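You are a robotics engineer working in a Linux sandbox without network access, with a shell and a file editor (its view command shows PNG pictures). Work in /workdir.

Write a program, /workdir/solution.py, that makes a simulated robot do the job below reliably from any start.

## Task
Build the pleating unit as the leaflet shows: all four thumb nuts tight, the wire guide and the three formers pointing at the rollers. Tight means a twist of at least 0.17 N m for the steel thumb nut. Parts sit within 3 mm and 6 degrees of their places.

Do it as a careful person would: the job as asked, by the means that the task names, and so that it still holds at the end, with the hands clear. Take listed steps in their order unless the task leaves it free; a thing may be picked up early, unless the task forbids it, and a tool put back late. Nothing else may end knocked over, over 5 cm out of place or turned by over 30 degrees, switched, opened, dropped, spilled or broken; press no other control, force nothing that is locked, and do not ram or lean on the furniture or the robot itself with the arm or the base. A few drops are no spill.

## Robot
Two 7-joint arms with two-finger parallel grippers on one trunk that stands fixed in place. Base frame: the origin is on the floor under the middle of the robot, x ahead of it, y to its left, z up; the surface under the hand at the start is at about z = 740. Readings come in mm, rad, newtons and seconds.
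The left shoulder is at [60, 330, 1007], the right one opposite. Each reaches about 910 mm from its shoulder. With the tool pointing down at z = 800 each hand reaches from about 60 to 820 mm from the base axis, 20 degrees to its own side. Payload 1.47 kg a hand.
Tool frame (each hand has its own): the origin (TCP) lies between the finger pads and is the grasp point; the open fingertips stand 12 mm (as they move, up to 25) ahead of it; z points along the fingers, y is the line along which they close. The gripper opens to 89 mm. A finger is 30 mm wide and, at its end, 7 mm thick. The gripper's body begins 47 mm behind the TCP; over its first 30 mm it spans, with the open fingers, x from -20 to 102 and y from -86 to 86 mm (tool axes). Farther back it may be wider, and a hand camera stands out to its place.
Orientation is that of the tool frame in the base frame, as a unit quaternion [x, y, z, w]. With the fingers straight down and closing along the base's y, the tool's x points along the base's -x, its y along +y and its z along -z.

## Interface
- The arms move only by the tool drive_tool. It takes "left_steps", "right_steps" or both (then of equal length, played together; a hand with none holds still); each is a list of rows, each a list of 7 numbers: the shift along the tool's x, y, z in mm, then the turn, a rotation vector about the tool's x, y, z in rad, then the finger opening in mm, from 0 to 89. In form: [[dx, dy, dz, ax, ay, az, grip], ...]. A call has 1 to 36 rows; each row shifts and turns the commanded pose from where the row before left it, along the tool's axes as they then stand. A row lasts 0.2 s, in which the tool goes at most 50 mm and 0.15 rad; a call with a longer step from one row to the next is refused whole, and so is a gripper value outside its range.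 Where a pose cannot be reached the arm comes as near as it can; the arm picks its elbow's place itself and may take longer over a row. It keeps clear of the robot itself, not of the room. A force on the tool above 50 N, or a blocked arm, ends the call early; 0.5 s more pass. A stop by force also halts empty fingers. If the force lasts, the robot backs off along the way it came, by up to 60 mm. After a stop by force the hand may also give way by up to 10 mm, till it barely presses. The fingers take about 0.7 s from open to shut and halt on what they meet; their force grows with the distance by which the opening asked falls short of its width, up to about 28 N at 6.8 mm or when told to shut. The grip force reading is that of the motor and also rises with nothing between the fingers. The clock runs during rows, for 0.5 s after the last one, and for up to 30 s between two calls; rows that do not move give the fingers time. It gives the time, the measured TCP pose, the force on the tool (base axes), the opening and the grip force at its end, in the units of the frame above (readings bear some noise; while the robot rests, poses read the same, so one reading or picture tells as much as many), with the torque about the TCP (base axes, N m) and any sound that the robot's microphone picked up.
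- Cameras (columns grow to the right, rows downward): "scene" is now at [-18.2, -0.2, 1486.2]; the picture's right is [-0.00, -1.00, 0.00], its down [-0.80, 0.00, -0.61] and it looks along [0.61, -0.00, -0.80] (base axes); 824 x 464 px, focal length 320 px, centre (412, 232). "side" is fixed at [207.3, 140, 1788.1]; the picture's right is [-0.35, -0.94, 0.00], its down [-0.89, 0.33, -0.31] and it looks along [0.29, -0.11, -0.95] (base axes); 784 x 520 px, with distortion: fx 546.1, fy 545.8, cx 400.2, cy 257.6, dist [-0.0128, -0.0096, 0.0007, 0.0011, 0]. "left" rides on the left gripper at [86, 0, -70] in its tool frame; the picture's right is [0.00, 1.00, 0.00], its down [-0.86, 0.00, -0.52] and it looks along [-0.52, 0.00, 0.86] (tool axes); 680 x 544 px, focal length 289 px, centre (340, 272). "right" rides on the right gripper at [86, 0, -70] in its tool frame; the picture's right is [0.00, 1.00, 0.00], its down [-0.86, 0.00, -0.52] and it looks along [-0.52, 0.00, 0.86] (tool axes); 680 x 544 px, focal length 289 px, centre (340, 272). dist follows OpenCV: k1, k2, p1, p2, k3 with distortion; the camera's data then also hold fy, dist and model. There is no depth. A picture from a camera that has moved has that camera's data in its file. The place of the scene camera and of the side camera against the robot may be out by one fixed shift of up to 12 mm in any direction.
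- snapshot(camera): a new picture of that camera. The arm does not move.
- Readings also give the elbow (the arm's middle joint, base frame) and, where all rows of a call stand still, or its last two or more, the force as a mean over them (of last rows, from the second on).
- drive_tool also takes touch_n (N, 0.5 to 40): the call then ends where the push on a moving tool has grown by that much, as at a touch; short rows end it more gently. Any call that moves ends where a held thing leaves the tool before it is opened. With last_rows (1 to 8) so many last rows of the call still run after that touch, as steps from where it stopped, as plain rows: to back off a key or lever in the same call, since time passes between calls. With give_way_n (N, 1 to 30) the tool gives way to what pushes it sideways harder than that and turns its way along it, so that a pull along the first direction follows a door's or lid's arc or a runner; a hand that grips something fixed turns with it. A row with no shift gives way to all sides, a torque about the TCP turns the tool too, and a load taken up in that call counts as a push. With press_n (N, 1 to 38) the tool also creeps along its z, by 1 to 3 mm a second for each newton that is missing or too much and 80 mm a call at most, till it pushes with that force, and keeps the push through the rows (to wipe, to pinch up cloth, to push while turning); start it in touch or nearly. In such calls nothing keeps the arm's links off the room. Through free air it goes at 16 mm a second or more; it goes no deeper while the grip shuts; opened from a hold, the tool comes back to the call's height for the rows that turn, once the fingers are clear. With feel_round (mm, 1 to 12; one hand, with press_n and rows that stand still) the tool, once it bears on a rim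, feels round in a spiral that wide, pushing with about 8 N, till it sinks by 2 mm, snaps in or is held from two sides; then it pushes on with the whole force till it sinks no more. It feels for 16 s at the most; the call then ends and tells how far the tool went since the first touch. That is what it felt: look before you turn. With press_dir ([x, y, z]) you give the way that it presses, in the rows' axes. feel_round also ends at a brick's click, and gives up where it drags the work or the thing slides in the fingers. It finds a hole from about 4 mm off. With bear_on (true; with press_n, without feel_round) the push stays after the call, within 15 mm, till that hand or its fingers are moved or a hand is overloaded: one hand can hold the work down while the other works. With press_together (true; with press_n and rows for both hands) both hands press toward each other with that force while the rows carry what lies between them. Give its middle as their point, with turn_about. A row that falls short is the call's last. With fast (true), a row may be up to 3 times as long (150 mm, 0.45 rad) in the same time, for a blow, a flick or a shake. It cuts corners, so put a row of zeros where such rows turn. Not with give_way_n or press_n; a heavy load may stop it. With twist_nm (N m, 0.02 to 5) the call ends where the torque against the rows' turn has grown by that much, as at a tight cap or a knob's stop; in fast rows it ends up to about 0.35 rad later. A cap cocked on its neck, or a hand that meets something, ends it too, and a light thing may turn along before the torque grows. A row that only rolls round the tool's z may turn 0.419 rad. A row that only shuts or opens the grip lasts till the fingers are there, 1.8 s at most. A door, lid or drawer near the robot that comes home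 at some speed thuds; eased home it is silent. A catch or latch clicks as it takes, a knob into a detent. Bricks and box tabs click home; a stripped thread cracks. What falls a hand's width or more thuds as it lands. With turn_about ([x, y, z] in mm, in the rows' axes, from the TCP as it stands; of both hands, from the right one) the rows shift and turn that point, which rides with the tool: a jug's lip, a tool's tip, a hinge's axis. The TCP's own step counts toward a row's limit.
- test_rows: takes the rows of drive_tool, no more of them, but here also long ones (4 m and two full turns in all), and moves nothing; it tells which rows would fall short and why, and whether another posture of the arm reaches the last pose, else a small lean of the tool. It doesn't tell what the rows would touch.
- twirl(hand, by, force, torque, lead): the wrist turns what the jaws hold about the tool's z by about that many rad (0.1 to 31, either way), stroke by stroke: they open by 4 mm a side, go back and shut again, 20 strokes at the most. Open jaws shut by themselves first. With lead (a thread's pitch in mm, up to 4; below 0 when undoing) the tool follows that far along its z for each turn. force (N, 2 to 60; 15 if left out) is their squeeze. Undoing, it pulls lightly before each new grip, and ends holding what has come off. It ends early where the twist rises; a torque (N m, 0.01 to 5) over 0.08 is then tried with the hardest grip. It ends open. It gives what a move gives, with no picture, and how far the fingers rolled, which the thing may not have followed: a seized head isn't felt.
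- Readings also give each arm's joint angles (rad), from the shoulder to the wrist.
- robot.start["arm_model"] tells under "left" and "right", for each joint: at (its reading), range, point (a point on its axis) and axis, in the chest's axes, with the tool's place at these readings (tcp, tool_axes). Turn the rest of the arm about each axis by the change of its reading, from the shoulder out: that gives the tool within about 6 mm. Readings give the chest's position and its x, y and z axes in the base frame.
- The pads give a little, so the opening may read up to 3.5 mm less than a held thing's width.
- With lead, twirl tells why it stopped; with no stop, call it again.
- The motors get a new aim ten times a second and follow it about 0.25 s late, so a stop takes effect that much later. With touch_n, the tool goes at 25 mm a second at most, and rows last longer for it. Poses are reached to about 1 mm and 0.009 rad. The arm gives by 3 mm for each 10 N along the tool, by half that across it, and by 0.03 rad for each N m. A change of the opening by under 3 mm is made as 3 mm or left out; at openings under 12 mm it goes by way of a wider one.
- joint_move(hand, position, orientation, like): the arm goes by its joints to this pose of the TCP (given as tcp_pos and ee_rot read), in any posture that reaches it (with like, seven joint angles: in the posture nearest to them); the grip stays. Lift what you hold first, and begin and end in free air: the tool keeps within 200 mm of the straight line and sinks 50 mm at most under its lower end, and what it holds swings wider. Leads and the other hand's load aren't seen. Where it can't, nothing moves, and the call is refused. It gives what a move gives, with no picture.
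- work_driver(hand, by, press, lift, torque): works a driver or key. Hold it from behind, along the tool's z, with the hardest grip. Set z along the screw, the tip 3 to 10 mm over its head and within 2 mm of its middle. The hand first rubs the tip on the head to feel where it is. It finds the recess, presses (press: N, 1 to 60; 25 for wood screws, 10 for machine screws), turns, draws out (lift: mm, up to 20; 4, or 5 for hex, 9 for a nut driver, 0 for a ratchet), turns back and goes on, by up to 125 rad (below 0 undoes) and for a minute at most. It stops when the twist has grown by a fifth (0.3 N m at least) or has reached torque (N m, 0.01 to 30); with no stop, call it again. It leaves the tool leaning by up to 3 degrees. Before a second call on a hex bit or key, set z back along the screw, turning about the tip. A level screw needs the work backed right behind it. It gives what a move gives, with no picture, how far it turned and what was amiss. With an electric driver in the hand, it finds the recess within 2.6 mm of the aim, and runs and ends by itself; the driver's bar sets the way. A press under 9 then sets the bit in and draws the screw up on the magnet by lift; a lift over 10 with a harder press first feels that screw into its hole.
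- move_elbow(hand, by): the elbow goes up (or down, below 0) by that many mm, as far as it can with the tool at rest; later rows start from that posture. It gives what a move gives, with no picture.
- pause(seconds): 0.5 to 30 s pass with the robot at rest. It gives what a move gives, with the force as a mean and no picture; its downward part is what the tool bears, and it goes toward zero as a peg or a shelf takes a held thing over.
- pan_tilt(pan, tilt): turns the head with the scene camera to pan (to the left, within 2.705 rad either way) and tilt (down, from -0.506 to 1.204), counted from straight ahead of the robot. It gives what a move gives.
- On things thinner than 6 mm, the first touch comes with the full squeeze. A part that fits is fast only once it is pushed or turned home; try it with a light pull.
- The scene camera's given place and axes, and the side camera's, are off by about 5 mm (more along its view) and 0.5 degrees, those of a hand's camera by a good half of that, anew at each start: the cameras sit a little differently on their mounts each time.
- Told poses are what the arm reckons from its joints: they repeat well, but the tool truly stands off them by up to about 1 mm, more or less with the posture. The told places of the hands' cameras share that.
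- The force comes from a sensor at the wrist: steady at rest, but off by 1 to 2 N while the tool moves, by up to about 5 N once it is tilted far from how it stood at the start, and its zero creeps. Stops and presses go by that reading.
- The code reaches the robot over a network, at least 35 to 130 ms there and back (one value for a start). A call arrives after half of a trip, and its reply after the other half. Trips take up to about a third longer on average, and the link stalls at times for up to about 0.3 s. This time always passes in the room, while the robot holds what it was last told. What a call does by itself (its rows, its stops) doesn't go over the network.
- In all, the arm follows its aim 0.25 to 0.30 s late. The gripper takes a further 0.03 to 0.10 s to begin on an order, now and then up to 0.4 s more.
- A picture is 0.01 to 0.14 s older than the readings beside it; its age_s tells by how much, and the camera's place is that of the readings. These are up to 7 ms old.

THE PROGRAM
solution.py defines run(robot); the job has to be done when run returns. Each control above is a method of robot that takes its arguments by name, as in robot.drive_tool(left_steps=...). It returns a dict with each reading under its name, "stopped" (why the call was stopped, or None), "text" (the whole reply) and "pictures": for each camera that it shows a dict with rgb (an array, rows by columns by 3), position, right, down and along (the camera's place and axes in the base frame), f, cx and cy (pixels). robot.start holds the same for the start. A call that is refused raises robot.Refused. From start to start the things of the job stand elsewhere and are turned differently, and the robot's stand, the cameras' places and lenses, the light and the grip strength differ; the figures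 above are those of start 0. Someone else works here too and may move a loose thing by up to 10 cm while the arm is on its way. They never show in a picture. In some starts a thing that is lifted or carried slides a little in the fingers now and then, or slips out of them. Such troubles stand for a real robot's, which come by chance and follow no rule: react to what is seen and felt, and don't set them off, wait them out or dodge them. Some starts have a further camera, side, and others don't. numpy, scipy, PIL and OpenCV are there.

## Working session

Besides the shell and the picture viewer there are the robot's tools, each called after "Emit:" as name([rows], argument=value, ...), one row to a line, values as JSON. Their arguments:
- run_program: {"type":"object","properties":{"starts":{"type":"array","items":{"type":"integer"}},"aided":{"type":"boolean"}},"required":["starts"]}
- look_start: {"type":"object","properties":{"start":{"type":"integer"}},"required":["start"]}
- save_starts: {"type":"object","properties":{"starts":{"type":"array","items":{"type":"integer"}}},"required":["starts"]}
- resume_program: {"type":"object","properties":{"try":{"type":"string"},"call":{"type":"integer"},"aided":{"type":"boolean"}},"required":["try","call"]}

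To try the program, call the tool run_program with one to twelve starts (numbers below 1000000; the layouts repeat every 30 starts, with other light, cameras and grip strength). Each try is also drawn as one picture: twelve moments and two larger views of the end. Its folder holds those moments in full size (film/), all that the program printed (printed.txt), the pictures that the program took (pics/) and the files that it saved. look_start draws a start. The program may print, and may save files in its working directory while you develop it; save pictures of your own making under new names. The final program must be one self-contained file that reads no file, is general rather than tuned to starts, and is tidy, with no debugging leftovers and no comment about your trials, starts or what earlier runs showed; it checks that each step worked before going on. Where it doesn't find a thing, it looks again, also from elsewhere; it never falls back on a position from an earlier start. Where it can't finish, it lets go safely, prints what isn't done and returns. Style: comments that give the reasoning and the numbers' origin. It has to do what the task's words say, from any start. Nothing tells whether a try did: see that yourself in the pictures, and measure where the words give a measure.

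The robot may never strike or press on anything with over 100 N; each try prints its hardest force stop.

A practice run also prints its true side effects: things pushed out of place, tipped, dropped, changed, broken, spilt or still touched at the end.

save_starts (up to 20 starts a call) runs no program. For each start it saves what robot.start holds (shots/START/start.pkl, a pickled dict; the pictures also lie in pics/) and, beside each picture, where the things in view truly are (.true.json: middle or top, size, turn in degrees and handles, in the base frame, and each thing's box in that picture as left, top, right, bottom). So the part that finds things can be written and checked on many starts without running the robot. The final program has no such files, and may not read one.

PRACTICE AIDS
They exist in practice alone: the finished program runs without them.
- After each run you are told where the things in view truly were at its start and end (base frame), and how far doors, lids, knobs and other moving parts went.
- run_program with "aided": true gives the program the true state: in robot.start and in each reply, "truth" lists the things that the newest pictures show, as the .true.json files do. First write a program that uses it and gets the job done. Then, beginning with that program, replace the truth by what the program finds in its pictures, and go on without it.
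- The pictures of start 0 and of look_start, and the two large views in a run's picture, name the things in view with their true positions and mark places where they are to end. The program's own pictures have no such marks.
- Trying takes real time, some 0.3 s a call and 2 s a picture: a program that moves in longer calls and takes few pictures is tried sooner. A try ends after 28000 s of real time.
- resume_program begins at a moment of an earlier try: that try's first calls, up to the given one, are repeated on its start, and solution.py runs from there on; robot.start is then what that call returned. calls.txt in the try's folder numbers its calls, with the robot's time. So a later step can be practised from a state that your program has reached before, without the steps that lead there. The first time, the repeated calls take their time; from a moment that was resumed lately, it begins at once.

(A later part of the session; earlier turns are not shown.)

Emit:
run_program(starts=[3], aided=true)

```text
start 3: the program ran to its end; ended at 147 s after 60 calls; force stops 0; side effects: none; picture: runs/009_start3/film.png
truly, at the start (base frame, mm): gold saddle middle [594.0, 379.0, 751.0], turned -23.0 degrees; gold saddle middle [629.0, -291.0, 751.0], turned 98.0 degrees; bare metal roller middle [680.0, 457.0, 764.0], turned -78.0 degrees; black saddle middle [493.0, 445.0, 756.0], turned -140.0 degrees; black saddle middle [369.0, 27.0, 756.0], turned 47.0 degrees; red rubber roller middle [746.0, 471.0, 764.0], turned -78.0 degrees; blue saddle middle [441.0, 233.0, 748.0], turned -5.0 degrees; blue saddle middle [432.0, -77.0, 748.0], turned -114.0 degrees; orange wire guide middle [698.0, -171.0, 761.0], turned -88.0 degrees; yellow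 pleat former middle [610.0, -100.0, 758.0], turned 80.0 degrees; green pleat former middle [586.0, -161.0, 756.0], turned -75.0 degrees; purple pleat former middle [695.0, -102.0, 755.0], turned -107.0 degrees; steel thumb nut middle [487.0, 32.0, 747.0], turned 21.0 degrees; steel thumb nut middle [604.0, -43.0, 747.0], turned -54.0 degrees; steel thumb nut middle [523.0, -49.0, 747.0], turned 162.0 degrees; steel thumb nut middle [497.0, -211.0, 747.0], turned -179.0 degrees
truly, at the end (base frame, mm): gold saddle middle [637.0, 262.0, 765.0], turned -89.0 degrees; gold saddle middle [639.0, 38.0, 765.0], turned 89.0 degrees; bare metal roller middle [680.0, 457.0, 764.0], turned -78.0 degrees; black saddle middle [493.0, 445.0, 756.0], turned -140.0 degrees; black saddle middle [369.0, 27.0, 756.0], turned 47.0 degrees; red rubber roller middle [746.0, 471.0, 764.0], turned -78.0 degrees; blue saddle middle [441.0, 233.0, 748.0], turned -5.0 degrees; blue saddle middle [432.0, -77.0, 748.0], turned -114.0 degrees; orange wire guide middle [698.0, -171.0, 761.0], turned -88.0 degrees; yellow pleat former middle [610.0, -100.0, 758.0], turned 80.0 degrees; green pleat former middle [586.0, -161.0, 756.0], turned -75.0 degrees; purple pleat former middle [695.0, -102.0, 755.0], turned -107.0 degrees; steel thumb nut middle [487.0, 32.0, 747.0], turned 21.0 degrees; steel thumb nut middle [604.0, -43.0, 747.0], turned -54.0 degrees; steel thumb nut middle [523.0, -49.0, 747.0], turned 162.0 degrees; steel thumb nut middle [497.0, -211.0, 747.0], turned -179.0 degrees
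EXC in run
    Job(robot).build()
    ~~~~~~~~~~~~~~~~^^
  File "solution.py", line 1496, in build
    self.work(seats)
    ~~~~~~~~~^^^^^^^
  File "solution.py", line 1481, in work
    raise Trouble(f"there is no way to grip the {kind.name}")
<run_path>.Trouble: there is no way to grip the bare roller
```

```bash
cd /workdir; cat runs/009_start3/log.txt | head -80; wc -l src/*.py; cat src/a_head.py src/b_shapes.py
```

```text
[19 t=39] calibrated right [2.09 0.64 1.79] [ 5.46 -2.57  0.55] [601.43 150.51] 0.82 0.13
[28 t=60] calibrated left [-0.76  0.63 -2.23] [ 7.18  0.21 -3.99] [602.37 149.63] -0.69 0.16
[28 t=60] plate [601.9  150.07] leaflet [766.9   55.08] rack [717.2  504.17] n 15
[28 t=60] PLAN gold saddle [ 629. -292.  751.] rest 0 right w 16.0 open 34.0 lean 0.0 G [ 0.   0.  18.1] cost 0.01 -> right gold saddle drop 0
[34 t=90] gripped gold saddle 16.0 16.0 [-0.6   0.04 -0.2 ] [-0.1, 0.1, -0.1]
[37 t=94] measure [ 0.57 -0.2 ] -1.27 0.83 hold [0.45 0.17 0.14] [-0.01  3.78  0.45] 0.96
[40 t=100] settled [ 0.05  0.04 91.86] [-0.   -3.78  3.99]
[41 t=102] entered 0.0 -6.34 [-0.1, 0.2, -1.8]
[42 t=106] down 7.26 12.26 [-1.1, -0.3, 0.0]
[43 t=108] home 15.26 12.27 [-0.1, 0.0, 0.0]
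[45 t=111] PLAN gold saddle [594. 380. 751.] rest 0 left w 16.0 open 34.0 lean 0.0 G [ 0.   0.  18.1] cost 0.16 -> left gold saddle drop 0
[51 t=128] gripped gold saddle 16.0 16.0 [-0.01 -0.34  0.2 ] [0.1, -0.5, 0.1]
[54 t=134] measure [0.36 0.22] 1.92 0.83 hold [ 0.35 -0.05  0.07] [-0.03  5.91  0.  ] 0.92
[55 t=135] settled [ 0.06 -0.29 91.63] [-2.01 -5.91  2.77]
[56 t=138] entered 0.0 -6.27 [0.1, -0.1, -1.6]
[57 t=142] down 6.83 11.83 [-1.6, 0.1, 0.1]
[58 t=144] home 14.83 11.83 [-1.8, 0.1, 1.3]
[60 t=146] Traceback (most recent call last):
  File "solution.py", line 1548, in run
    try: _run(_REC)
         ~~~~^^^^^^
  File "solution.py", line 1502, in run
    Job(robot).build()
    ~~~~~~~~~~~~~~~~^^
  File "solution.py", line 1496, in build
    self.work(seats)
    ~~~~~~~~~^^^^^^^
  File "solution.py", line 1481, in work
    raise Trouble(f"there is no way to grip the {kind.name}")
<run_path>.Trouble: there is no way to grip the bare roller

[60 t=146] cpu 17.31
   84 src/a_head.py
  224 src/b_shapes.py
  250 src/c_view.py
  230 src/d_world.py
  166 src/e_hand.py
  288 src/f_plan.py
  260 src/g_job.py
 1502 total
"""Builds the pleating unit as its leaflet shows.

Order: gold saddles, bare roller, black saddles, red roller, blue saddles, four
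thumb nuts, then the three formers and the wire guide.

All seeing is done with the hand cameras, by laying models of the parts over the
pictures: colour gives a first guess, edges the exact pose. Units: mm, rad, N, s.
Poses are 4 x 4 matrices. Sizes of parts were measured in hand-camera pictures.
"""
from dataclasses import dataclass, field

import cv2
import numpy as np
from scipy.optimize import least_squares
from scipy.spatial.transform import Rotation

TABLE = 740.0                # height of the table, from the task's description
SIDES = {"left": 1, "right": -1}
X, Y, Z = np.eye(3)


# ---------------------------------------------------------------- poses

def pose(at=(0, 0, 0), turn=(0, 0, 0)):
    """A pose from a place and a rotation vector."""
    T = np.eye(4)
    T[:3, :3] = cv2.Rodrigues(np.asarray(turn, float))[0]
    T[:3, 3] = at
    return T


def pose_of_axes(at, x, y, z):
    T = np.eye(4)
    T[:3] = np.column_stack([x, y, z, at])
    return T


def inv(T):
    out = np.eye(4)
    out[:3, :3] = T[:3, :3].T
    out[:3, 3] = -T[:3, 3] @ T[:3, :3]
    return out


def apply(T, points):
    return np.asarray(points, float) @ T[:3, :3].T + T[:3, 3]


def shifted(T, by):
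    """The pose moved along the base axes."""
    out = T.copy()
    out[:3, 3] += by
    return out


def at_height(T, z):
    return shifted(T, (z - T[2, 3]) * Z)


def rotvec(T):
    return Rotation.from_matrix(T[:3, :3]).as_rotvec()


def heading(v):
    return np.arctan2(v[1], v[0])


def wrap(angle):
    return (angle + np.pi) % (2 * np.pi) - np.pi


def unit(v):
    return v / (np.linalg.norm(v, axis=-1, keepdims=True) + 1e-12)


def distance(A, B):
    return np.linalg.norm(A[:3, 3] - B[:3, 3])


def downward(at, yaw):
    """Fingers straight down; at yaw 0 the camera is on the robot's side of the hand."""
    return pose(at, yaw * Z) @ np.diag([-1.0, 1, -1, 1])


# ---------------------------------------------------------------- shapes

BARE, RED, ORANGE, AMBER, GREEN, BLUE, PURPLE, BLACK, SLATE, STEEL, UNSEEN = range(1, 12)


def rectangle(x0, x1, y0, y1):
    return np.array([[x0, y0], [x1, y0], [x1, y1], [x0, y1]], float)


def circle(radius, x=0.0, y=0.0, sides=32):
    a = np.arange(sides) * 2 * np.pi / sides
    return np.column_stack([x + radius * np.cos(a), y + radius * np.sin(a)])


@dataclass
class Solid:
    corners: np.ndarray
    planes: np.ndarray       # rows (n, d); inside is where n . p < d
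    box: tuple               # pose and half sizes of a box round it
    paint: int


class Shape:
    """Convex prisms for outline and collisions, and points along the edges a camera can see."""

    def __init__(self, step=3.0):
        self.step = step
        self.solids, self.holes = [], []
        self.edges = np.zeros((0, 4, 3))   # point, direction, normals of the two faces

    def line(self, a, b, normal, other=None):
        a, b = np.asarray(a, float), np.asarray(b, float)
        count = max(1, round(np.linalg.norm(b - a) / self.step))
        rows = np.empty((count, 4, 3))
        rows[:, 0] = a + (np.arange(count)[:, None] + 0.5) / count * (b - a)
        rows[:, 1:] = unit(b - a), normal, normal if other is None else other
        self.edges = np.concatenate([self.edges, rows])

    def trace(self, points, normal, closed=True):
        """A line drawn on a face."""
        for i in range(0 if closed else 1, len(points)):
            self.line(points[i - 1], points[i], normal)

    def hole(self, outline, z, normal):
        ring = np.column_stack([outline, np.full(len(outline), z)])
        self.holes.append((ring, normal))
        self.trace(ring, normal)

    def prism(self, outline, z0, z1, paint, T=np.eye(4), rims=(True, True)):
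        """Outline (anticlockwise) drawn out from z0 to z1, then placed by T."""
        n = len(outline)
        rings = [apply(T, np.column_stack([outline, np.full(n, z)])) for z in (z0, z1)]
        up = T[:3, 2]
        walls = unit(np.cross(rings[0] - np.roll(rings[0], 1, 0), up))
        for i in range(n):
            self.line(rings[0][i], rings[1][i], walls[i], walls[(i + 1) % n])
            for ring, cap, drawn in zip(rings, (-up, up), rims):
                if drawn:
                    self.line(ring[i - 1], ring[i], walls[i], cap)
        normals = np.vstack([walls, -up, up])
        reach = (normals * np.vstack([rings[0], rings[0][0], rings[1][0]])).sum(1)
        low, high = np.r_[outline.min(0), z0], np.r_[outline.max(0), z1]
        self.solids.append(Solid(np.vstack(rings), np.column_stack([normals, reach]),
                                 (T @ pose((low + high) / 2), (high - low) / 2), paint))
        return self

    def boxes(self, T):
        return [(T @ s.box[0], s.box[1]) for s in self.solids]

    def corners(self, T):
        return apply(T, np.vstack([s.corners for s in self.solids]))


PLATE_TOP = 13.3             # over the table; the plate's frame is on the table under its middle
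PLATE_HALF = (77.2, 129.65)
STUD_X, STUD_Y, STUD_TOP = (9.5, 61.5), 112.0, 101.0
PEG_X, PEG_TOP = -50.5, 28.0
NIP_X = sum(STUD_X) / 2      # the rollers lie midway between the studs


def plate_shape():
    shape = Shape(step=5.0)
    w, l = PLATE_HALF
    shape.prism(rectangle(-w, w, -l, l), 2.3, PLATE_TOP, SLATE)
    for x in STUD_X:
        for y in (-STUD_Y, STUD_Y):
            shape.prism(circle(3.9, x, y, 24), PLATE_TOP, STUD_TOP - 0.5, STEEL, rims=(False, False))
    for y in (-66, -22, 22, 66):
        outline = rectangle(PEG_X - 5, PEG_X + 5, y - 5, y + 5)
        shape.prism(outline, PLATE_TOP, PEG_TOP - 1, STEEL, rims=(False, False))
    return shape


def saddle_shape(height, paint, notches):
    """Long side along y, origin in the middle; notches: +1 on top, -1 underneath."""
    shape = Shape(step=2.0).prism(rectangle(-8, 8, -36, 36), -height / 2, height / 2, paint)
    for side in (-1, 1):
        for y in (-26, 26):
            shape.hole(circle(4.5, 0, y, 20), side * height / 2, side * Z)
    for side in notches:
        z = side * height / 2
        at = shape.edges[:, 0]
        shape.edges = shape.edges[(abs(at[:, 1]) > 5.5) | (abs(at[:, 2] - z) > 0.1)]
        a = np.linspace(0, np.pi, 9)
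        for s in (-1, 1):
            shape.line((-8, s * 5.3, z), (8, s * 5.3, z), side * Z)
            arc = np.column_stack([np.full(9, s * 8), 5.3 * np.cos(a), z - side * 5.3 * np.sin(a)])
            shape.trace(arc, s * X, closed=False)
    return shape


def nut_shape():
    shape = Shape().prism(circle(12), -7, 7, STEEL)
    for side in (-1, 1):
        shape.hole(circle(4.15, sides=20), side * 7, side * Z)
    return shape


def roller_shape(paint):
    """Axis along x: journals, shoulders and the body."""
    shape, along_x = Shape(step=4.0), pose(turn=np.pi / 2 * Y)
    shape.prism(circle(16), -85, 85, paint, along_x)
    for radius, a, b in ((8, 85, 103), (5, 103, 124)):
        shape.prism(circle(radius), a, b, STEEL, along_x, rims=(False, True))
        shape.prism(circle(radius), -b, -a, STEEL, along_x, rims=(True, False))
    return shape


def former_shape(height, paint, tube=False):
    """A block on a square socket, origin under its middle; blade or tube on top, toward +y."""
    shape = Shape(step=2.0).prism(rectangle(-12, 12, -12, 12), 0, height, paint)
    shape.hole(rectangle(-5.3, 5.3, -5.3, 5.3), 0, -Z)
    if tube:
        return shape.prism(circle(2.5, sides=16), -11, 50, STEEL, pose((0, 0, height + 2.5), -np.pi / 2 * X))
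    blade = np.array([[-11, -10], [11, -10], [11, 20], [2, 50], [-11, 50]], float)
    return shape.prism(blade, height, height + 1.2, STEEL, rims=(False, True))


def resting(shape, up):
    """The pose on a floor at z = 0 in which the shape's own direction `up` points upward."""
    up = unit(np.asarray(up, float))
    axis = unit(np.cross(up, Z)) if abs(up[2]) < 0.999 else Y
    T = pose(turn=axis * np.arccos(up[2]))
    return shifted(T, -shape.corners(T)[:, 2].min() * Z)


@dataclass
class Kind:
    name: str
    family: str
    count: int
    shape: Shape
    ups: list                # own directions that can point up at rest; the one it needs comes first
    twins: list = field(default_factory=lambda: [np.eye(4)])   # turns that leave it looking the same

    def __post_init__(self):
        self.paint = self.shape.solids[0].paint
        self.rests = [resting(self.shape, up) for up in self.ups]


HALF_TURNS = [np.eye(4)] + [pose(turn=np.pi * axis) for axis in (Z, X, Y)]
GOLD_SADDLE = Kind("gold saddle", "saddle", 2, saddle_shape(22, AMBER, (1,)), [Z, X, -Z], HALF_TURNS[:2])
BLACK_SADDLE = Kind("black saddle", "saddle", 2, saddle_shape(32, BLACK, (1, -1)), [Z, X], HALF_TURNS)
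BLUE_SADDLE = Kind("blue saddle", "saddle", 2, saddle_shape(16, BLUE, (-1,)), [Z, X, -Z], HALF_TURNS[:2])
BARE_ROLLER = Kind("bare roller", "roller", 1, roller_shape(STEEL), [Z], HALF_TURNS[:2])
RED_ROLLER = Kind("red roller", "roller", 1, roller_shape(RED), [Z], HALF_TURNS[:2])
NUT = Kind("thumb nut", "nut", 4, nut_shape(), [Z, X])
FORMER_UPS = [Z, X, -X, Y, -Z]
PURPLE_FORMER = Kind("purple former", "former", 1, former_shape(28, PURPLE), FORMER_UPS)
GREEN_FORMER = Kind("green former", "former", 1, former_shape(31, GREEN), FORMER_UPS)
YELLOW_FORMER = Kind("yellow former", "former", 1, former_shape(34, AMBER), FORMER_UPS)
WIRE_GUIDE = Kind("orange wire guide", "former", 1, former_shape(36.2, ORANGE, tube=True), FORMER_UPS)
# Steel parts come last: they are looked for in what the coloured ones leave unexplained.
KINDS = [RED_ROLLER, GOLD_SADDLE, BLUE_SADDLE, WIRE_GUIDE, YELLOW_FORMER, GREEN_FORMER,
         PURPLE_FORMER, BLACK_SADDLE, BARE_ROLLER, NUT]
PLATE = plate_shape()

CAMERA_AT = np.array([86.0, 0, -70])     # in the tool frame, from the task's description


def tip_reach(opening):
    """How far the fingertips stand ahead of the TCP; found by touching the table."""
    return float(np.interp(opening, [0, 16, 24, 32, 50, 72, 89], [24.3, 25.1, 25.1, 24.7, 22.8, 18, 12.3]))


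def box(low, high):
    low, high = np.minimum(low, high), np.maximum(low, high)
    return pose((low + high) / 2), (high - low) / 2


def finger_boxes(opening):
    """Each finger in the tool frame: thin tip, thicker pad, and the linkage behind it."""
    tip, y = tip_reach(opening), opening / 2
    return [b for s in (-1, 1) for b in (
        box((-15, s * y, tip - 14), (15, s * (y + 7), tip)),
        box((-16, s * y, tip - 52), (16, s * (y + 15), tip - 14)),
        box((-16, s * 8, -47), (16, s * (0.68 * y + 56), tip - 48)))]


# The rest of the hand: the body's first 30 mm and the camera as the task gives them, then
# the wider motor housing and wrist as they look in the scene camera.
BODY_BOXES = [box((-20, -60, -77), (20, 60, -47)), box((68, -20, -92), (103, 20, -47)),
              box((20, -20, -110), (86, 20, -60)), box((-40, -60, -110), (40, 60, -77)),
              box((-62, -50, -290), (50, 50, -110))]


def clearance(boxes, others):
    """Least gap between two sets of boxes (separating axes); below 0 they overlap."""
    if not others:
        return np.inf
    (A, a), (B, b) = ([np.array(column) for column in zip(*group)] for group in (boxes, others))
    between = B[None, :, :3, 3] - A[:, None, :3, 3]
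    near = np.linalg.norm(between, axis=2) < np.linalg.norm(a, axis=1)[:, None] + np.linalg.norm(b, axis=1) + 30
    i, j = np.nonzero(near)
    if not len(i):
        return 30.0
    u, v = A[i, :3, :3].transpose(0, 2, 1), B[j, :3, :3].transpose(0, 2, 1)
    axes = unit(np.concatenate([u, v, np.cross(u[:, :, None], v[:, None]).reshape(-1, 9, 3)], 1))
    gap = (abs(axes @ between[i, j][:, :, None]) - abs(axes @ A[i, :3, :3]) @ a[i][:, :, None]
           - abs(axes @ B[j, :3, :3]) @ b[j][:, :, None])[:, :, 0]
    gap[np.linalg.norm(axes, axis=2) < 0.5] = -np.inf     # parallel edges give no axis
    return min(30.0, gap.max(1).min())
```

```bash
cd /workdir; cat src/c_view.py src/d_world.py
```

```text
# ---------------------------------------------------------------- one picture

CAMERA_AXES = pose(turn=-np.arctan2(86, 143) * Y) @ pose_of_axes((0, 0, 0), Y, -X, Z)


class View:
    """A hand camera's picture with the camera's pose and a colour class for each pixel."""

    def __init__(self, picture, tcp, opening, mount=None, tint=None):
        self.rgb = picture["rgb"].astype(np.float32)
        self.focal = picture["f"]
        self.centre = np.array([picture["cx"], picture["cy"]]) - 0.5   # pixel middles are whole numbers
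        self.size = np.array(self.rgb.shape[1::-1])
        self.opening = opening
        # The picture's axes are given more finely than the tool's quaternion.
        u, _, vt = np.linalg.svd(np.column_stack([picture[k] for k in ("right", "down", "along")]))
        self.tool = pose_of_axes(tcp, *(u @ vt @ CAMERA_AXES[:3, :3].T).T)
        self.set_mount(mount)
        self.tint = self.table_tint() if tint is None else tint
        self.paint = self.classify()

    def place(self, mount):
        self.camera = self.tool @ pose(CAMERA_AT) @ CAMERA_AXES @ mount
        self.eye = self.camera[:3, 3]

    def set_mount(self, mount):
        """mount: how the camera truly sits against its drawing; None while that is unknown."""
        self.place(np.eye(4) if mount is None else mount)
        self.fingers = Shape(step=100)
        for T, half in finger_boxes(self.opening):
            self.fingers.prism(rectangle(-half[0], half[0], -half[1], half[1]), -half[2], half[2], BLACK, T)
        # The gripper's body fills the rows from 465 on; an unknown mount shifts the fingers by 15 px.
        hand = self.outline(self.fingers, self.tool, 15 if mount is None else 3)
        hand[465:] = True
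        self.open = ~hand

    def project(self, points):
        q = (points - self.eye) @ self.camera[:3, :3]
        return q[..., :2] / np.maximum(q[..., 2:], 5.0) * self.focal + self.centre

    def on_level(self, pixels, z):
        """Where the rays through these pixels meet the height z (far away if they don't)."""
        q = (np.asarray(pixels, float) - self.centre) / self.focal
        rays = np.concatenate([q, np.ones(q.shape[:-1] + (1,))], -1) @ self.camera[:3, :3].T
        return self.eye + rays * (z - self.eye[2]) / np.minimum(rays[..., 2:], -1e-3)

    def inside(self, pixels, border=3):
        return ((pixels >= border) & (pixels < self.size - 1 - border)).all(-1)

    def look_up(self, image, pixels):
        u, v = np.moveaxis(np.clip(np.round(pixels), 0, self.size - 1).astype(int), -1, 0)
        return image[v, u]

    def outline(self, shape, T, grow=0):
        """Mask of the pixels that the shape covers."""
        mask = np.zeros(self.rgb.shape[:2], np.uint8)
        for solid in shape.solids:
            fill(mask, self.project(apply(T, solid.corners)), 1)
        if grow:
            mask = cv2.dilate(mask, cv2.getStructuringElement(cv2.MORPH_ELLIPSE, (2 * grow + 1,) * 2))
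        return mask > 0

    def showing(self, area):
        """Mask of the pixels that look at this piece (x0, x1, y0, y1) of the table."""
        x, y, _ = np.moveaxis(self.on_level(np.indices(self.size).T, TABLE), -1, 0)
        return (x > area[0]) & (x < area[1]) & (y > area[2]) & (y < area[3]) & self.open

    def table_tint(self):
        """The table's colour with green as 1. It is the commonest colour; clipped pixels don't count."""
        rgb = self.rgb[self.showing((300, 780, -480, 560))]
        rgb = rgb[(rgb[:, 1] > np.percentile(rgb[:, 1], 30))]
        rgb = rgb[rgb[:, 1] <= max(245, np.percentile(rgb[:, 1], 15))]
        return np.median(rgb / rgb[:, 1:2], 0)

    def classify(self):
        """Colours are taken against the table's, which removes the camera's cast and exposure."""
        smooth = cv2.GaussianBlur(self.rgb, (0, 0), 0.8)
        rgb = smooth / self.tint.astype(np.float32)
        hue, sat, value = cv2.split(cv2.cvtColor(rgb, cv2.COLOR_RGB2HSV))
        # The table is pale green, so against it grey steel lacks green, by 7 % or so.
        soft = cv2.GaussianBlur(rgb, (0, 0), 1.0)
        pink = (soft[..., 0] + soft[..., 2]) / (2 * soft[..., 1] + 1) - 1
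        table = value[self.open & (sat < 0.05) & (value > 60)]
        value = value / (np.percentile(table, 70) if len(table) > 500 else np.percentile(value, 90))
        paint = np.full(hue.shape, BARE, np.uint8)
        paint[(pink > 0.024) & ((smooth[..., 1] < 245) | (value > 1.1)) | (value > 1.3)] = STEEL
        paint[(value < 0.6) & (sat > 0.1) & (hue > 200) & (hue < 305)] = SLATE
        paint[value < 0.36] = BLACK
        # Hues: red 3, orange 20, gold 36 and yellow 42, green 143, blue 224, purple 264.
        for code, first, last, least in ((RED, -20, 11, 0.4), (ORANGE, 11, 28, 0.4), (AMBER, 28, 65, 0.35),
                                         (GREEN, 110, 175, 0.3), (BLUE, 205, 243, 0.42), (PURPLE, 250, 290, 0.3)):
            paint[((hue - first) % 360 < last - first) & (sat > least) & (value > 0.22)] = code
        return paint

    def edge_points(self, shape, T, hiders=()):
        """The shape's edge points that face the camera and that nothing hides, with their directions."""
        eye = apply(inv(T), self.eye)
        at, along, one, other = shape.edges.transpose(1, 0, 2)
        front = [((eye - at) * normal).sum(1) > 0 for normal in (one, other)]
        bend = (one * other).sum(1)
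        facet = (bend > 0.9) & (bend < 0.9999)     # between facets of a round wall: seen only in outline
        keep = (front[0] ^ front[1]) | (front[0] & ~facet)
        at, along = at[keep], along[keep]
        points = apply(T, at)
        pixels = self.project(points)
        seen = self.inside(pixels, 5) & (pixels[:, 1] < 465)
        seen &= self.look_up(self.open, pixels) | (apply(inv(self.tool), points)[:, 2] < 45)
        for body, B in [(shape, T), (self.fingers, self.tool), *hiders]:
            index = np.flatnonzero(seen)
            seen[index[hidden(body, B, points[index], self.eye)]] = False
        return at[seen], along[seen]

    def match_edges(self, T, at, along, span):
        """Looks across each model edge for the strongest change of colour within `span` pixels.

        Gives the normals in the picture, the pixels found and the steepness there.
        """
        if not len(at):
            return np.zeros((0, 2)), np.zeros((0, 2)), np.zeros(0)
        pixels = self.project(apply(T, at))
        tangent = unit(self.project(apply(T, at + 0.1 * along)) - pixels)
        normal = tangent[:, ::-1] * (1, -1)
        steps = np.arange(-span - 1.5, span + 1.6, 0.5)
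        profile = 0
        for aside in (-1, 0, 1):
            q = ((pixels + aside * tangent)[:, None] + steps[:, None] * normal[:, None]).astype(np.float32)
            profile = profile + cv2.remap(self.rgb, q[..., 0], q[..., 1], cv2.INTER_LINEAR,
                                          borderMode=cv2.BORDER_REPLICATE) / 3
        slope = np.linalg.norm(profile[:, 2:] - profile[:, :-2], axis=2)
        steps = steps[1:-1]
        peak = (slope[:, 2:-2] >= slope[:, 1:-3]) & (slope[:, 2:-2] >= slope[:, 3:-1])
        # The root keeps a faint edge in place from losing to a strong one farther off.
        score = peak * np.sqrt(slope[:, 2:-2]) * np.exp(-(steps[2:-2] / span) ** 2)
        i, rows = score.argmax(1) + 2, np.arange(len(at))
        a, b, c = (slope[rows, i + k] for k in (-2, 0, 2))
        offset = steps[i] + np.clip(0.5 * (a - c) / np.minimum(a - 2 * b + c, -1e-6), -0.5, 0.5)
        return normal, pixels + offset[:, None] * normal, b * (score.max(1) > 0)

    def fit(self, shape, T, spread, axes=np.eye(4), spans=(5, 3, 2, 1.5), hiders=()):
        """Moves the pose till the model's edges lie on the picture's.

        spread: how far it may be off, as three shifts and three turns along `axes`.
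        Gives the pose and the share of the model's edges that the picture bears out.
        """
        R, spread, change, support = axes[:3, :3], np.asarray(spread, float), np.zeros(6), 0.0
        start = T
        for span in spans:
            at, along = self.edge_points(shape, T, hiders)
            if len(at) < 12:
                return T, 0.0
            normal, found, slope = self.match_edges(T, at, along, span)
            trust = np.clip((slope - 2) / 8, 0, 1)     # grain alone gives 2 grey levels a pixel
            for _ in range(4):
                points = apply(T, at)
                pixels = self.project(points)
                miss = ((found - pixels) * normal).sum(1)
                # Pixels along the normal for each mm that a point moves.
                depth = (points - self.eye) @ self.camera[:3, 2]
                lean = -((pixels - self.centre) * normal).sum(1)
                pull = np.column_stack([normal * self.focal, lean]) / depth[:, None] @ self.camera[:3, :3].T
                J = np.hstack([pull @ R, np.cross(points - T[:3, 3], pull) @ R]) * spread
                weight = trust / (1 + (miss / max(0.4, span / 3)) ** 2) ** 2
                change += spread * np.linalg.solve(J.T * weight @ J + np.eye(6),
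                                                   J.T @ (weight * miss) - change / np.maximum(spread, 1e-9))
                T = pose(start[:3, 3] + R @ change[:3], R @ change[3:]) @ shifted(start, -start[:3, 3])
            support = np.mean((abs(miss) < 0.9) & (slope > 3.5))
        return T, support

    def render(self, shape, T, scale=1.0):
        """The colour classes that the shape would show, on a canvas of its own, and that canvas's corner."""
        eye = apply(inv(T), self.eye)
        polygons = [np.clip(self.project(apply(T, s.corners)), -300, 980) for s in shape.solids]
        low = np.floor(np.vstack(polygons).min(0)) - 5
        size = np.ceil((np.vstack(polygons).max(0) + 5 - low) * scale).astype(int)
        drawn = np.zeros(size[::-1], np.uint8)
        main = shape.solids[0]
        faces = main.planes[main.planes[:, :3] @ eye > main.planes[:, 3]]
        # Another solid is in front of the main one if it lies beyond a face that the eye sees.
        ahead = [(s.corners @ faces[:, :3].T > faces[:, 3] - 0.1).all(0).any() for s in shape.solids]
        for k in sorted(range(len(ahead)), key=lambda k: (bool(ahead[k]), k == 0)):
            fill(drawn, (polygons[k] - low) * scale, shape.solids[k].paint)
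            for ring, normal in shape.holes if k == 0 else ():
                if (eye - ring[0]) @ normal > 0:
                    fill(drawn, (self.project(apply(T, ring)) - low) * scale, BLACK)
        return drawn, low

    def window(self, image, low, size, scale=1.0):
        """A piece of a class image, from the corner `low` on; UNSEEN beyond the picture."""
        M = np.array([[1 / scale, 0, low[0]], [0, 1 / scale, low[1]]])
        return cv2.warpAffine(image, M, tuple(int(n) for n in size), borderValue=UNSEEN,
                              flags=cv2.INTER_NEAREST | cv2.WARP_INVERSE_MAP)

    def agreement(self, shape, T, classes=None):
        """Shares of the shape: in its right colour, shown as bare table or plate, and in view.

        Its own colour spilling over the outline counts against the first.
        """
        drawn, low = self.render(shape, T)
        classes = np.where(self.open, self.paint, UNSEEN).astype(np.uint8) if classes is None else classes
        shown = self.window(classes, low, drawn.shape[::-1])
        body = (drawn > 0).astype(np.uint8)
        seen = (body > 0) & (shown != UNSEEN)
        if not seen.any():
            return 0.0, 0.0, 0.0
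        ring = cv2.dilate(body, np.ones((9, 9))) > cv2.dilate(body, np.ones((5, 5)))
        paint = shape.solids[0].paint
        right = (shown == drawn) | (drawn == BLACK) & (shown == paint)     # a far hole blurs away
        spill = np.mean(shown[ring] == paint)
        return (right[seen].mean() - 0.5 * spill, np.isin(shown[seen], (BARE, SLATE)).mean(),
                seen.sum() / body.sum())

    def slide(self, shape, T, classes, blob_area, reach):
        """Shifts a guessed pose level, by up to `reach` mm, to where its colours fit best."""
        per_mm = self.focal / ((T[:3, 3] - self.eye) @ self.camera[:3, 2])
        scale = min(1.0, 0.6 / per_mm)
        drawn, low = self.render(shape, T, scale)
        margin = int(reach * per_mm * scale) + 1
        shown = self.window(classes, low - margin / scale, np.add(drawn.shape[::-1], 2 * margin), scale)

        def overlap(a, b):
            return cv2.matchTemplate(a.astype(np.float32), b.astype(np.float32), cv2.TM_CCORR)

        paint = shape.solids[0].paint
        covered = overlap(shown == paint, drawn == paint)
        right = covered + sum(overlap(shown == p, drawn == p) for p in {STEEL, BLACK} - {paint} if p in drawn)
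        union = np.count_nonzero(drawn) - 0.7 * overlap(shown == UNSEEN, drawn > 0)
        score = right / (union + np.maximum(blob_area * scale ** 2 - covered, 0))
        _, best, _, where = cv2.minMaxLoc(score)
        pixel = self.project(T[:3, 3]) + (np.array(where) - margin) / scale
        return best, shifted(T, self.on_level(pixel, T[2, 3]) - T[:3, 3])


def fill(image, pixels, value):
    """Paints the convex hull of the pixels, placed to a sixteenth of a pixel."""
    hull = cv2.convexHull(np.round(np.clip(pixels, -3000, 3000) * 16).astype(np.int32))
    cv2.fillConvexPoly(image, hull, int(value), shift=4)


def hidden(shape, T, points, eye):
    """Which points a shape hides from the eye. It is shrunk by 0.3 mm, not to hide its own edges."""
    points, eye = apply(inv(T), points), apply(inv(T), eye)
    out = np.zeros(len(points), bool)
    for solid in shape.solids:
        normals, reach = solid.planes[:, :3], solid.planes[:, 3] - 0.3
        rate = (points - eye) @ normals.T
        t = (reach - normals @ eye) / np.where(abs(rate) < 1e-9, 1e-9, rate)
        out |= np.where(rate < 0, t, 0).max(1) < np.minimum(np.where(rate < 0, 1, t).min(1), 1)
    return out


# ---------------------------------------------------------------- the things on the table

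LEAFLET = Shape().prism(rectangle(0, 12, -212, 212), 0, 305, STEEL)   # A3 on a board; origin at its foot
LEAFLET_LEAN = 0.52
# The rack's two slots are 68 mm apart and hold a roller's axis 24 mm over the table.
RACK = Shape().prism(rectangle(-66, 66, -56, 56), 0, 20, STEEL)
RACK_SLOT, RACK_AXIS = 34.0, 24.0


def find_plate(views):
    """The plate's rough pose: the one big slate-coloured patch in a map made from the views."""
    x, y = np.meshgrid(np.arange(330, 900, 3.0), np.arange(-400, 500, 3.0))
    grid = np.stack([x, y, np.full(x.shape, TABLE + PLATE_TOP)], -1)
    votes = np.zeros(x.shape)
    for view in views:
        pixels = view.project(grid)
        paint = view.look_up(view.paint, pixels)
        seen = view.inside(pixels) & view.look_up(view.open, pixels)
        votes += seen * ((paint == SLATE) - 1.0 * (paint == BARE))
    mask = cv2.morphologyEx((votes > 0).astype(np.uint8), cv2.MORPH_CLOSE, np.ones((5, 5)))
    count, labels, stats, _ = cv2.connectedComponentsWithStats(cv2.morphologyEx(mask, cv2.MORPH_OPEN, np.ones((9, 9))))
    for k in 1 + np.argsort(-stats[1:count, cv2.CC_STAT_AREA]):
        middle, sides, angle = cv2.minAreaRect(grid[labels == k][:, :2].astype(np.float32))
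        if np.allclose(sorted(sides), 2 * np.array(PLATE_HALF), atol=25):
            yaw = np.radians(angle + 90 * (sides[0] > sides[1]))
            return pose((*middle, TABLE), wrap(2 * yaw) / 2 * Z)   # the pegs are on the robot's side
    return None


def find_leaflet(views, plate):
    """The leaflet stands behind the plate: white just inside its edges, bare table just outside."""
    along, up = np.linspace(-205, 205, 30), np.linspace(8, 120, 12)
    probes = [np.vstack([np.column_stack([0 * along + min(d, 0), along, 0 * along + max(d, 0)])]
                        + [np.column_stack([0 * up, 0 * up + s * (210 - d), up]) for s in (-1, 1)])
              for d in (5, -6)]
    grid = np.stack(np.meshgrid(np.arange(150, 330, 3), np.arange(-120, 121, 5), [0]), -1).reshape(-1, 3)
    best = (-np.inf, None)
    for yaw in np.arange(-0.16, 0.161, 0.02):
        lean = pose(turn=yaw * Z) @ pose(turn=LEAFLET_LEAN * Y)
        score = 0
        for probe, wanted in zip(probes, (STEEL, BARE)):
            points = apply(plate, grid[:, None] + apply(lean, probe))
            for view in views:
                pixels = view.project(points)
                score = score + (view.inside(pixels) & view.look_up(view.open & (view.paint == wanted), pixels)).sum(1)
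        if score.max() > best[0]:
            best = (score.max(), plate @ shifted(lean, grid[score.argmax()]))
    return best[1]


def calibrate(views, plate):
    """Finds how one hand's camera truly sits, from views of the plate at several turns of the hand.

    The mount is off by about 3 mm and 0.3 degrees, each told pose by a few tenths of a mm.
    Gives the mount, the plate's pose as this arm reckons it, and the median miss in pixels.
    """
    spread = np.r_[[8, 8, 0.05], [4] * 3, [0.008] * 3, np.tile([0.3] * 3 + [0.001] * 3, len(views))]

    def unpack(x):
        x = x * spread
        T = pose(plate[:3, 3] + (x[0], x[1], 0), rotvec(plate) + x[2] * Z)
        return T, pose(x[3:6], x[6:9]), [pose(d[:3], d[3:]) for d in x[9:].reshape(-1, 6)]

    def misses(x):
        T, mount, slips = unpack(x)
        out = []
        for view, slip, (at, normal, found) in zip(views, slips, matches):
            view.place(mount @ slip)
            out.append(((found - view.project(apply(T, at))) * normal).sum(1))
        return np.concatenate(out)

    def cost(x):
        scale = max(0.3, span / 5)
        miss = misses(x) / scale
        return np.r_[np.sign(miss) * np.sqrt(np.log1p(miss ** 2)) * scale, 0.5 * x]

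    x = np.zeros(len(spread))
    for span in (16, 10, 6, 3, 2, 1.5):
        T, mount, slips = unpack(x)
        matches = []
        for view, slip in zip(views, slips):
            view.place(mount @ slip)
            at, along = view.edge_points(PLATE, T)
            if span > 3:     # at first only the outline, which nothing else resembles
                outline = np.max(abs(at[:, :2]) - PLATE_HALF, 1) > -1
                at, along = at[outline], along[outline]
            normal, found, slope = view.match_edges(T, at, along, span)
            matches.append((at[slope > 8], normal[slope > 8], found[slope > 8]))
        x = least_squares(cost, x, max_nfev=8).x
    T, mount, _ = unpack(x)
    return mount, T, np.median(abs(misses(x)))


@dataclass(eq=False)
class Part:
    kind: Kind
    T: np.ndarray
    rest: int = 0            # index into kind.rests; 0 is the right way up
    quality: float = 0.0
    view: View = None        # the last view that bore it out
    stamp: int = 0

    def boxes(self):
        return self.kind.shape.boxes(self.T)


class World:
    """What is known of the table: plate, leaflet, rack, the loose parts and the fitted ones."""

    def __init__(self, plate, leaflet):
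        self.plate, self.leaflet, self.rack = plate, leaflet, None
        self.loose, self.fitted = [], []
        self.clock = 0

    def area(self, margin=0):
        """The table's top, which is 1200 x 840 mm with the plate in its middle."""
        x, y = self.plate[:2, 3]
        return x - 400 + margin, x + 410 - margin, y - 588 + margin, y + 588 - margin

    def floor(self, at):
        on_plate = (abs(apply(inv(self.plate), at)[:2]) < PLATE_HALF).all()
        return TABLE + PLATE_TOP * on_plate

    def of_kind(self, kind):
        return [p for p in self.loose if p.kind is kind]

    def obstacles(self, but=None):
        boxes = PLATE.boxes(self.plate) + LEAFLET.boxes(self.leaflet)
        if self.rack is not None:
            boxes += RACK.boxes(self.rack)
        return boxes + [b for p in self.loose + self.fitted if p is not but for b in p.boxes()]

    def read(self, view, held=None):
        """Updates the loose parts from a view: follows the known ones, then explains what is left."""
        self.clock += 1
        classes = np.where(view.showing(self.area()), view.paint, UNSEEN).astype(np.uint8)
        posts = Shape()
        posts.solids = PLATE.solids[1:]
        known = view.outline(LEAFLET, self.leaflet, 6) | view.outline(posts, self.plate, 3)
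        known |= view.outline(PLATE, self.plate, 3) & ~cv2.erode(
            view.outline(PLATE, self.plate).astype(np.uint8), np.ones((7, 7))).astype(bool) & (view.paint == STEEL)
        for part in self.fitted + ([held] if held else []):
            known |= view.outline(part.kind.shape, part.T, 4)
        classes[known] = UNSEEN
        for kind in KINDS:
            if kind is NUT and self.rack is not None:
                classes[view.outline(RACK, self.rack) & (classes == STEEL)] = UNSEEN
            for part in self.of_kind(kind):
                self.follow(view, part, classes)
            fitted = sum(p.kind is kind for p in self.fitted + ([held] if held else []))
            if fitted < kind.count:
                self.search(view, kind, classes)
            # More of a kind than there are: the one longest unseen has been moved.
            for part in sorted(self.of_kind(kind), key=lambda p: (-p.stamp, -p.quality))[kind.count - fitted:]:
                self.loose.remove(part)
            for part in self.of_kind(kind):
                classes[view.outline(kind.shape, part.T, 2)] = UNSEEN
                if kind.family == "roller" and self.rack is None:
                    self.note_rack(part)

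    def note_rack(self, roller):
        """A roller at rack height tells where the rack is: the bare one has the nearer slot."""
        if abs(roller.T[2, 3] - TABLE - RACK_AXIS) < 3.5:
            across = roller.T[:3, 1] * np.sign(roller.T[0, 1])
            towards = 1 if roller.kind is BARE_ROLLER else -1
            self.rack = at_height(shifted(roller.T, towards * RACK_SLOT * across), TABLE)

    def judge(self, view, kind, T, classes, spans=(5, 3, 2, 1.5)):
        """Refines a resting pose; gives it with its quality (0 to 1) and its share in view."""
        if kind.family == "roller":      # it may lie on the rack, so height and slope are free too
            T, support = view.fit(kind.shape, T, (5, 5, 6, 0, 0.02, 0.1), T, spans)
        else:
            T, support = view.fit(kind.shape, T, (5, 5, 0, 0, 0, 0.15), spans=spans)
        right, _, share = view.agreement(kind.shape, T, classes)
        return T, (right + support) / 2 if min(right, support) > 0.4 else 0.0, share

    def follow(self, view, part, classes):
        shape = part.kind.shape
        right, bare, share = view.agreement(shape, part.T, classes)
        if share < 0.5:
            return
        T, quality, _ = self.judge(view, part.kind, part.T, classes) if right > 0.3 else (None, 0, 0)
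        if quality > max(0.6, part.quality - 0.2):
            part.T, part.quality, part.view, part.stamp = T, quality, view, self.clock
            classes[view.outline(shape, T, 2)] = UNSEEN
        elif bare > 0.5:
            self.loose.remove(part)

    def search(self, view, kind, classes):
        """Tries the kind's resting poses on each unexplained patch of its colour."""
        mask = (classes == kind.paint).astype(np.uint8)
        if kind.paint in (STEEL, BLACK):     # drop the thin rims that blur draws round other things
            mask = cv2.morphologyEx(cv2.morphologyEx(mask, cv2.MORPH_OPEN, np.ones((3, 3))),
                                    cv2.MORPH_CLOSE, np.ones((3, 3)))
        else:                                # a blade or tube may cut a block's patch in two
            mask = cv2.morphologyEx(mask, cv2.MORPH_CLOSE, np.ones((9, 9)))
        count, labels, stats, middles = cv2.connectedComponentsWithStats(mask)
        least, most = {"roller": (2500, 16000), "saddle": (600, 6000), "nut": (200, 2500),
                       "former": (100, 2500)}[kind.family]     # mm^2 that such a patch can have
        for k in 1 + np.argsort(-stats[1:count, cv2.CC_STAT_AREA]):
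            at = view.on_level(middles[k], TABLE + 15)
            depth = (at - view.eye) @ view.camera[:3, 2]
            area = np.count_nonzero(classes[labels == k] == kind.paint)
            if depth < 520 and least < area * (depth / view.focal) ** 2 < most:
                self.explain(view, kind, classes, middles[k], area)

    def explain(self, view, kind, classes, pixel, area):
        shape, found = kind.shape, []
        reach = 45 if kind.family == "roller" else 16
        for rest, R in enumerate(kind.rests):
            lift = (R @ shape.solids[0].box[0])[:3, 3]
            floor = self.floor(view.on_level(pixel, TABLE + 20)) + 5 * (kind.family == "roller")
            at = view.on_level(pixel, floor + lift[2])
            turn = 2 * np.pi if len(kind.twins) == 1 or rest == 1 else np.pi
            yaws = [0.0] if kind is NUT and rest == 0 else np.arange(0, turn, 0.08 if reach > 20 else 0.2)
            guesses = [view.slide(shape, pose(at, yaw * Z) @ shifted(R, -lift), classes, area, reach) for yaw in yaws]
            for _, T in sorted(guesses, key=lambda g: -g[0])[:3]:
                score, T = view.slide(shape, T, classes, area, 6)
                if score > 0.25:
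                    T, quality, share = self.judge(view, kind, T, classes, (7, 4, 3, 2, 1.5))
                    if share > 0.65:     # parts are seldom fallen over, so that takes better evidence
                        found.append((quality - 0.03 * (rest > 0), Part(kind, T, rest, quality, view, self.clock)))
        if found:
            new = max(found, key=lambda f: f[0])[1]
            if new.quality > 0.62:
                self.loose = [p for p in self.loose if p.stamp == self.clock or clearance(p.boxes(), new.boxes()) > -4]
                self.loose.append(new)
                classes[view.outline(shape, new.T, 2)] = UNSEEN
```

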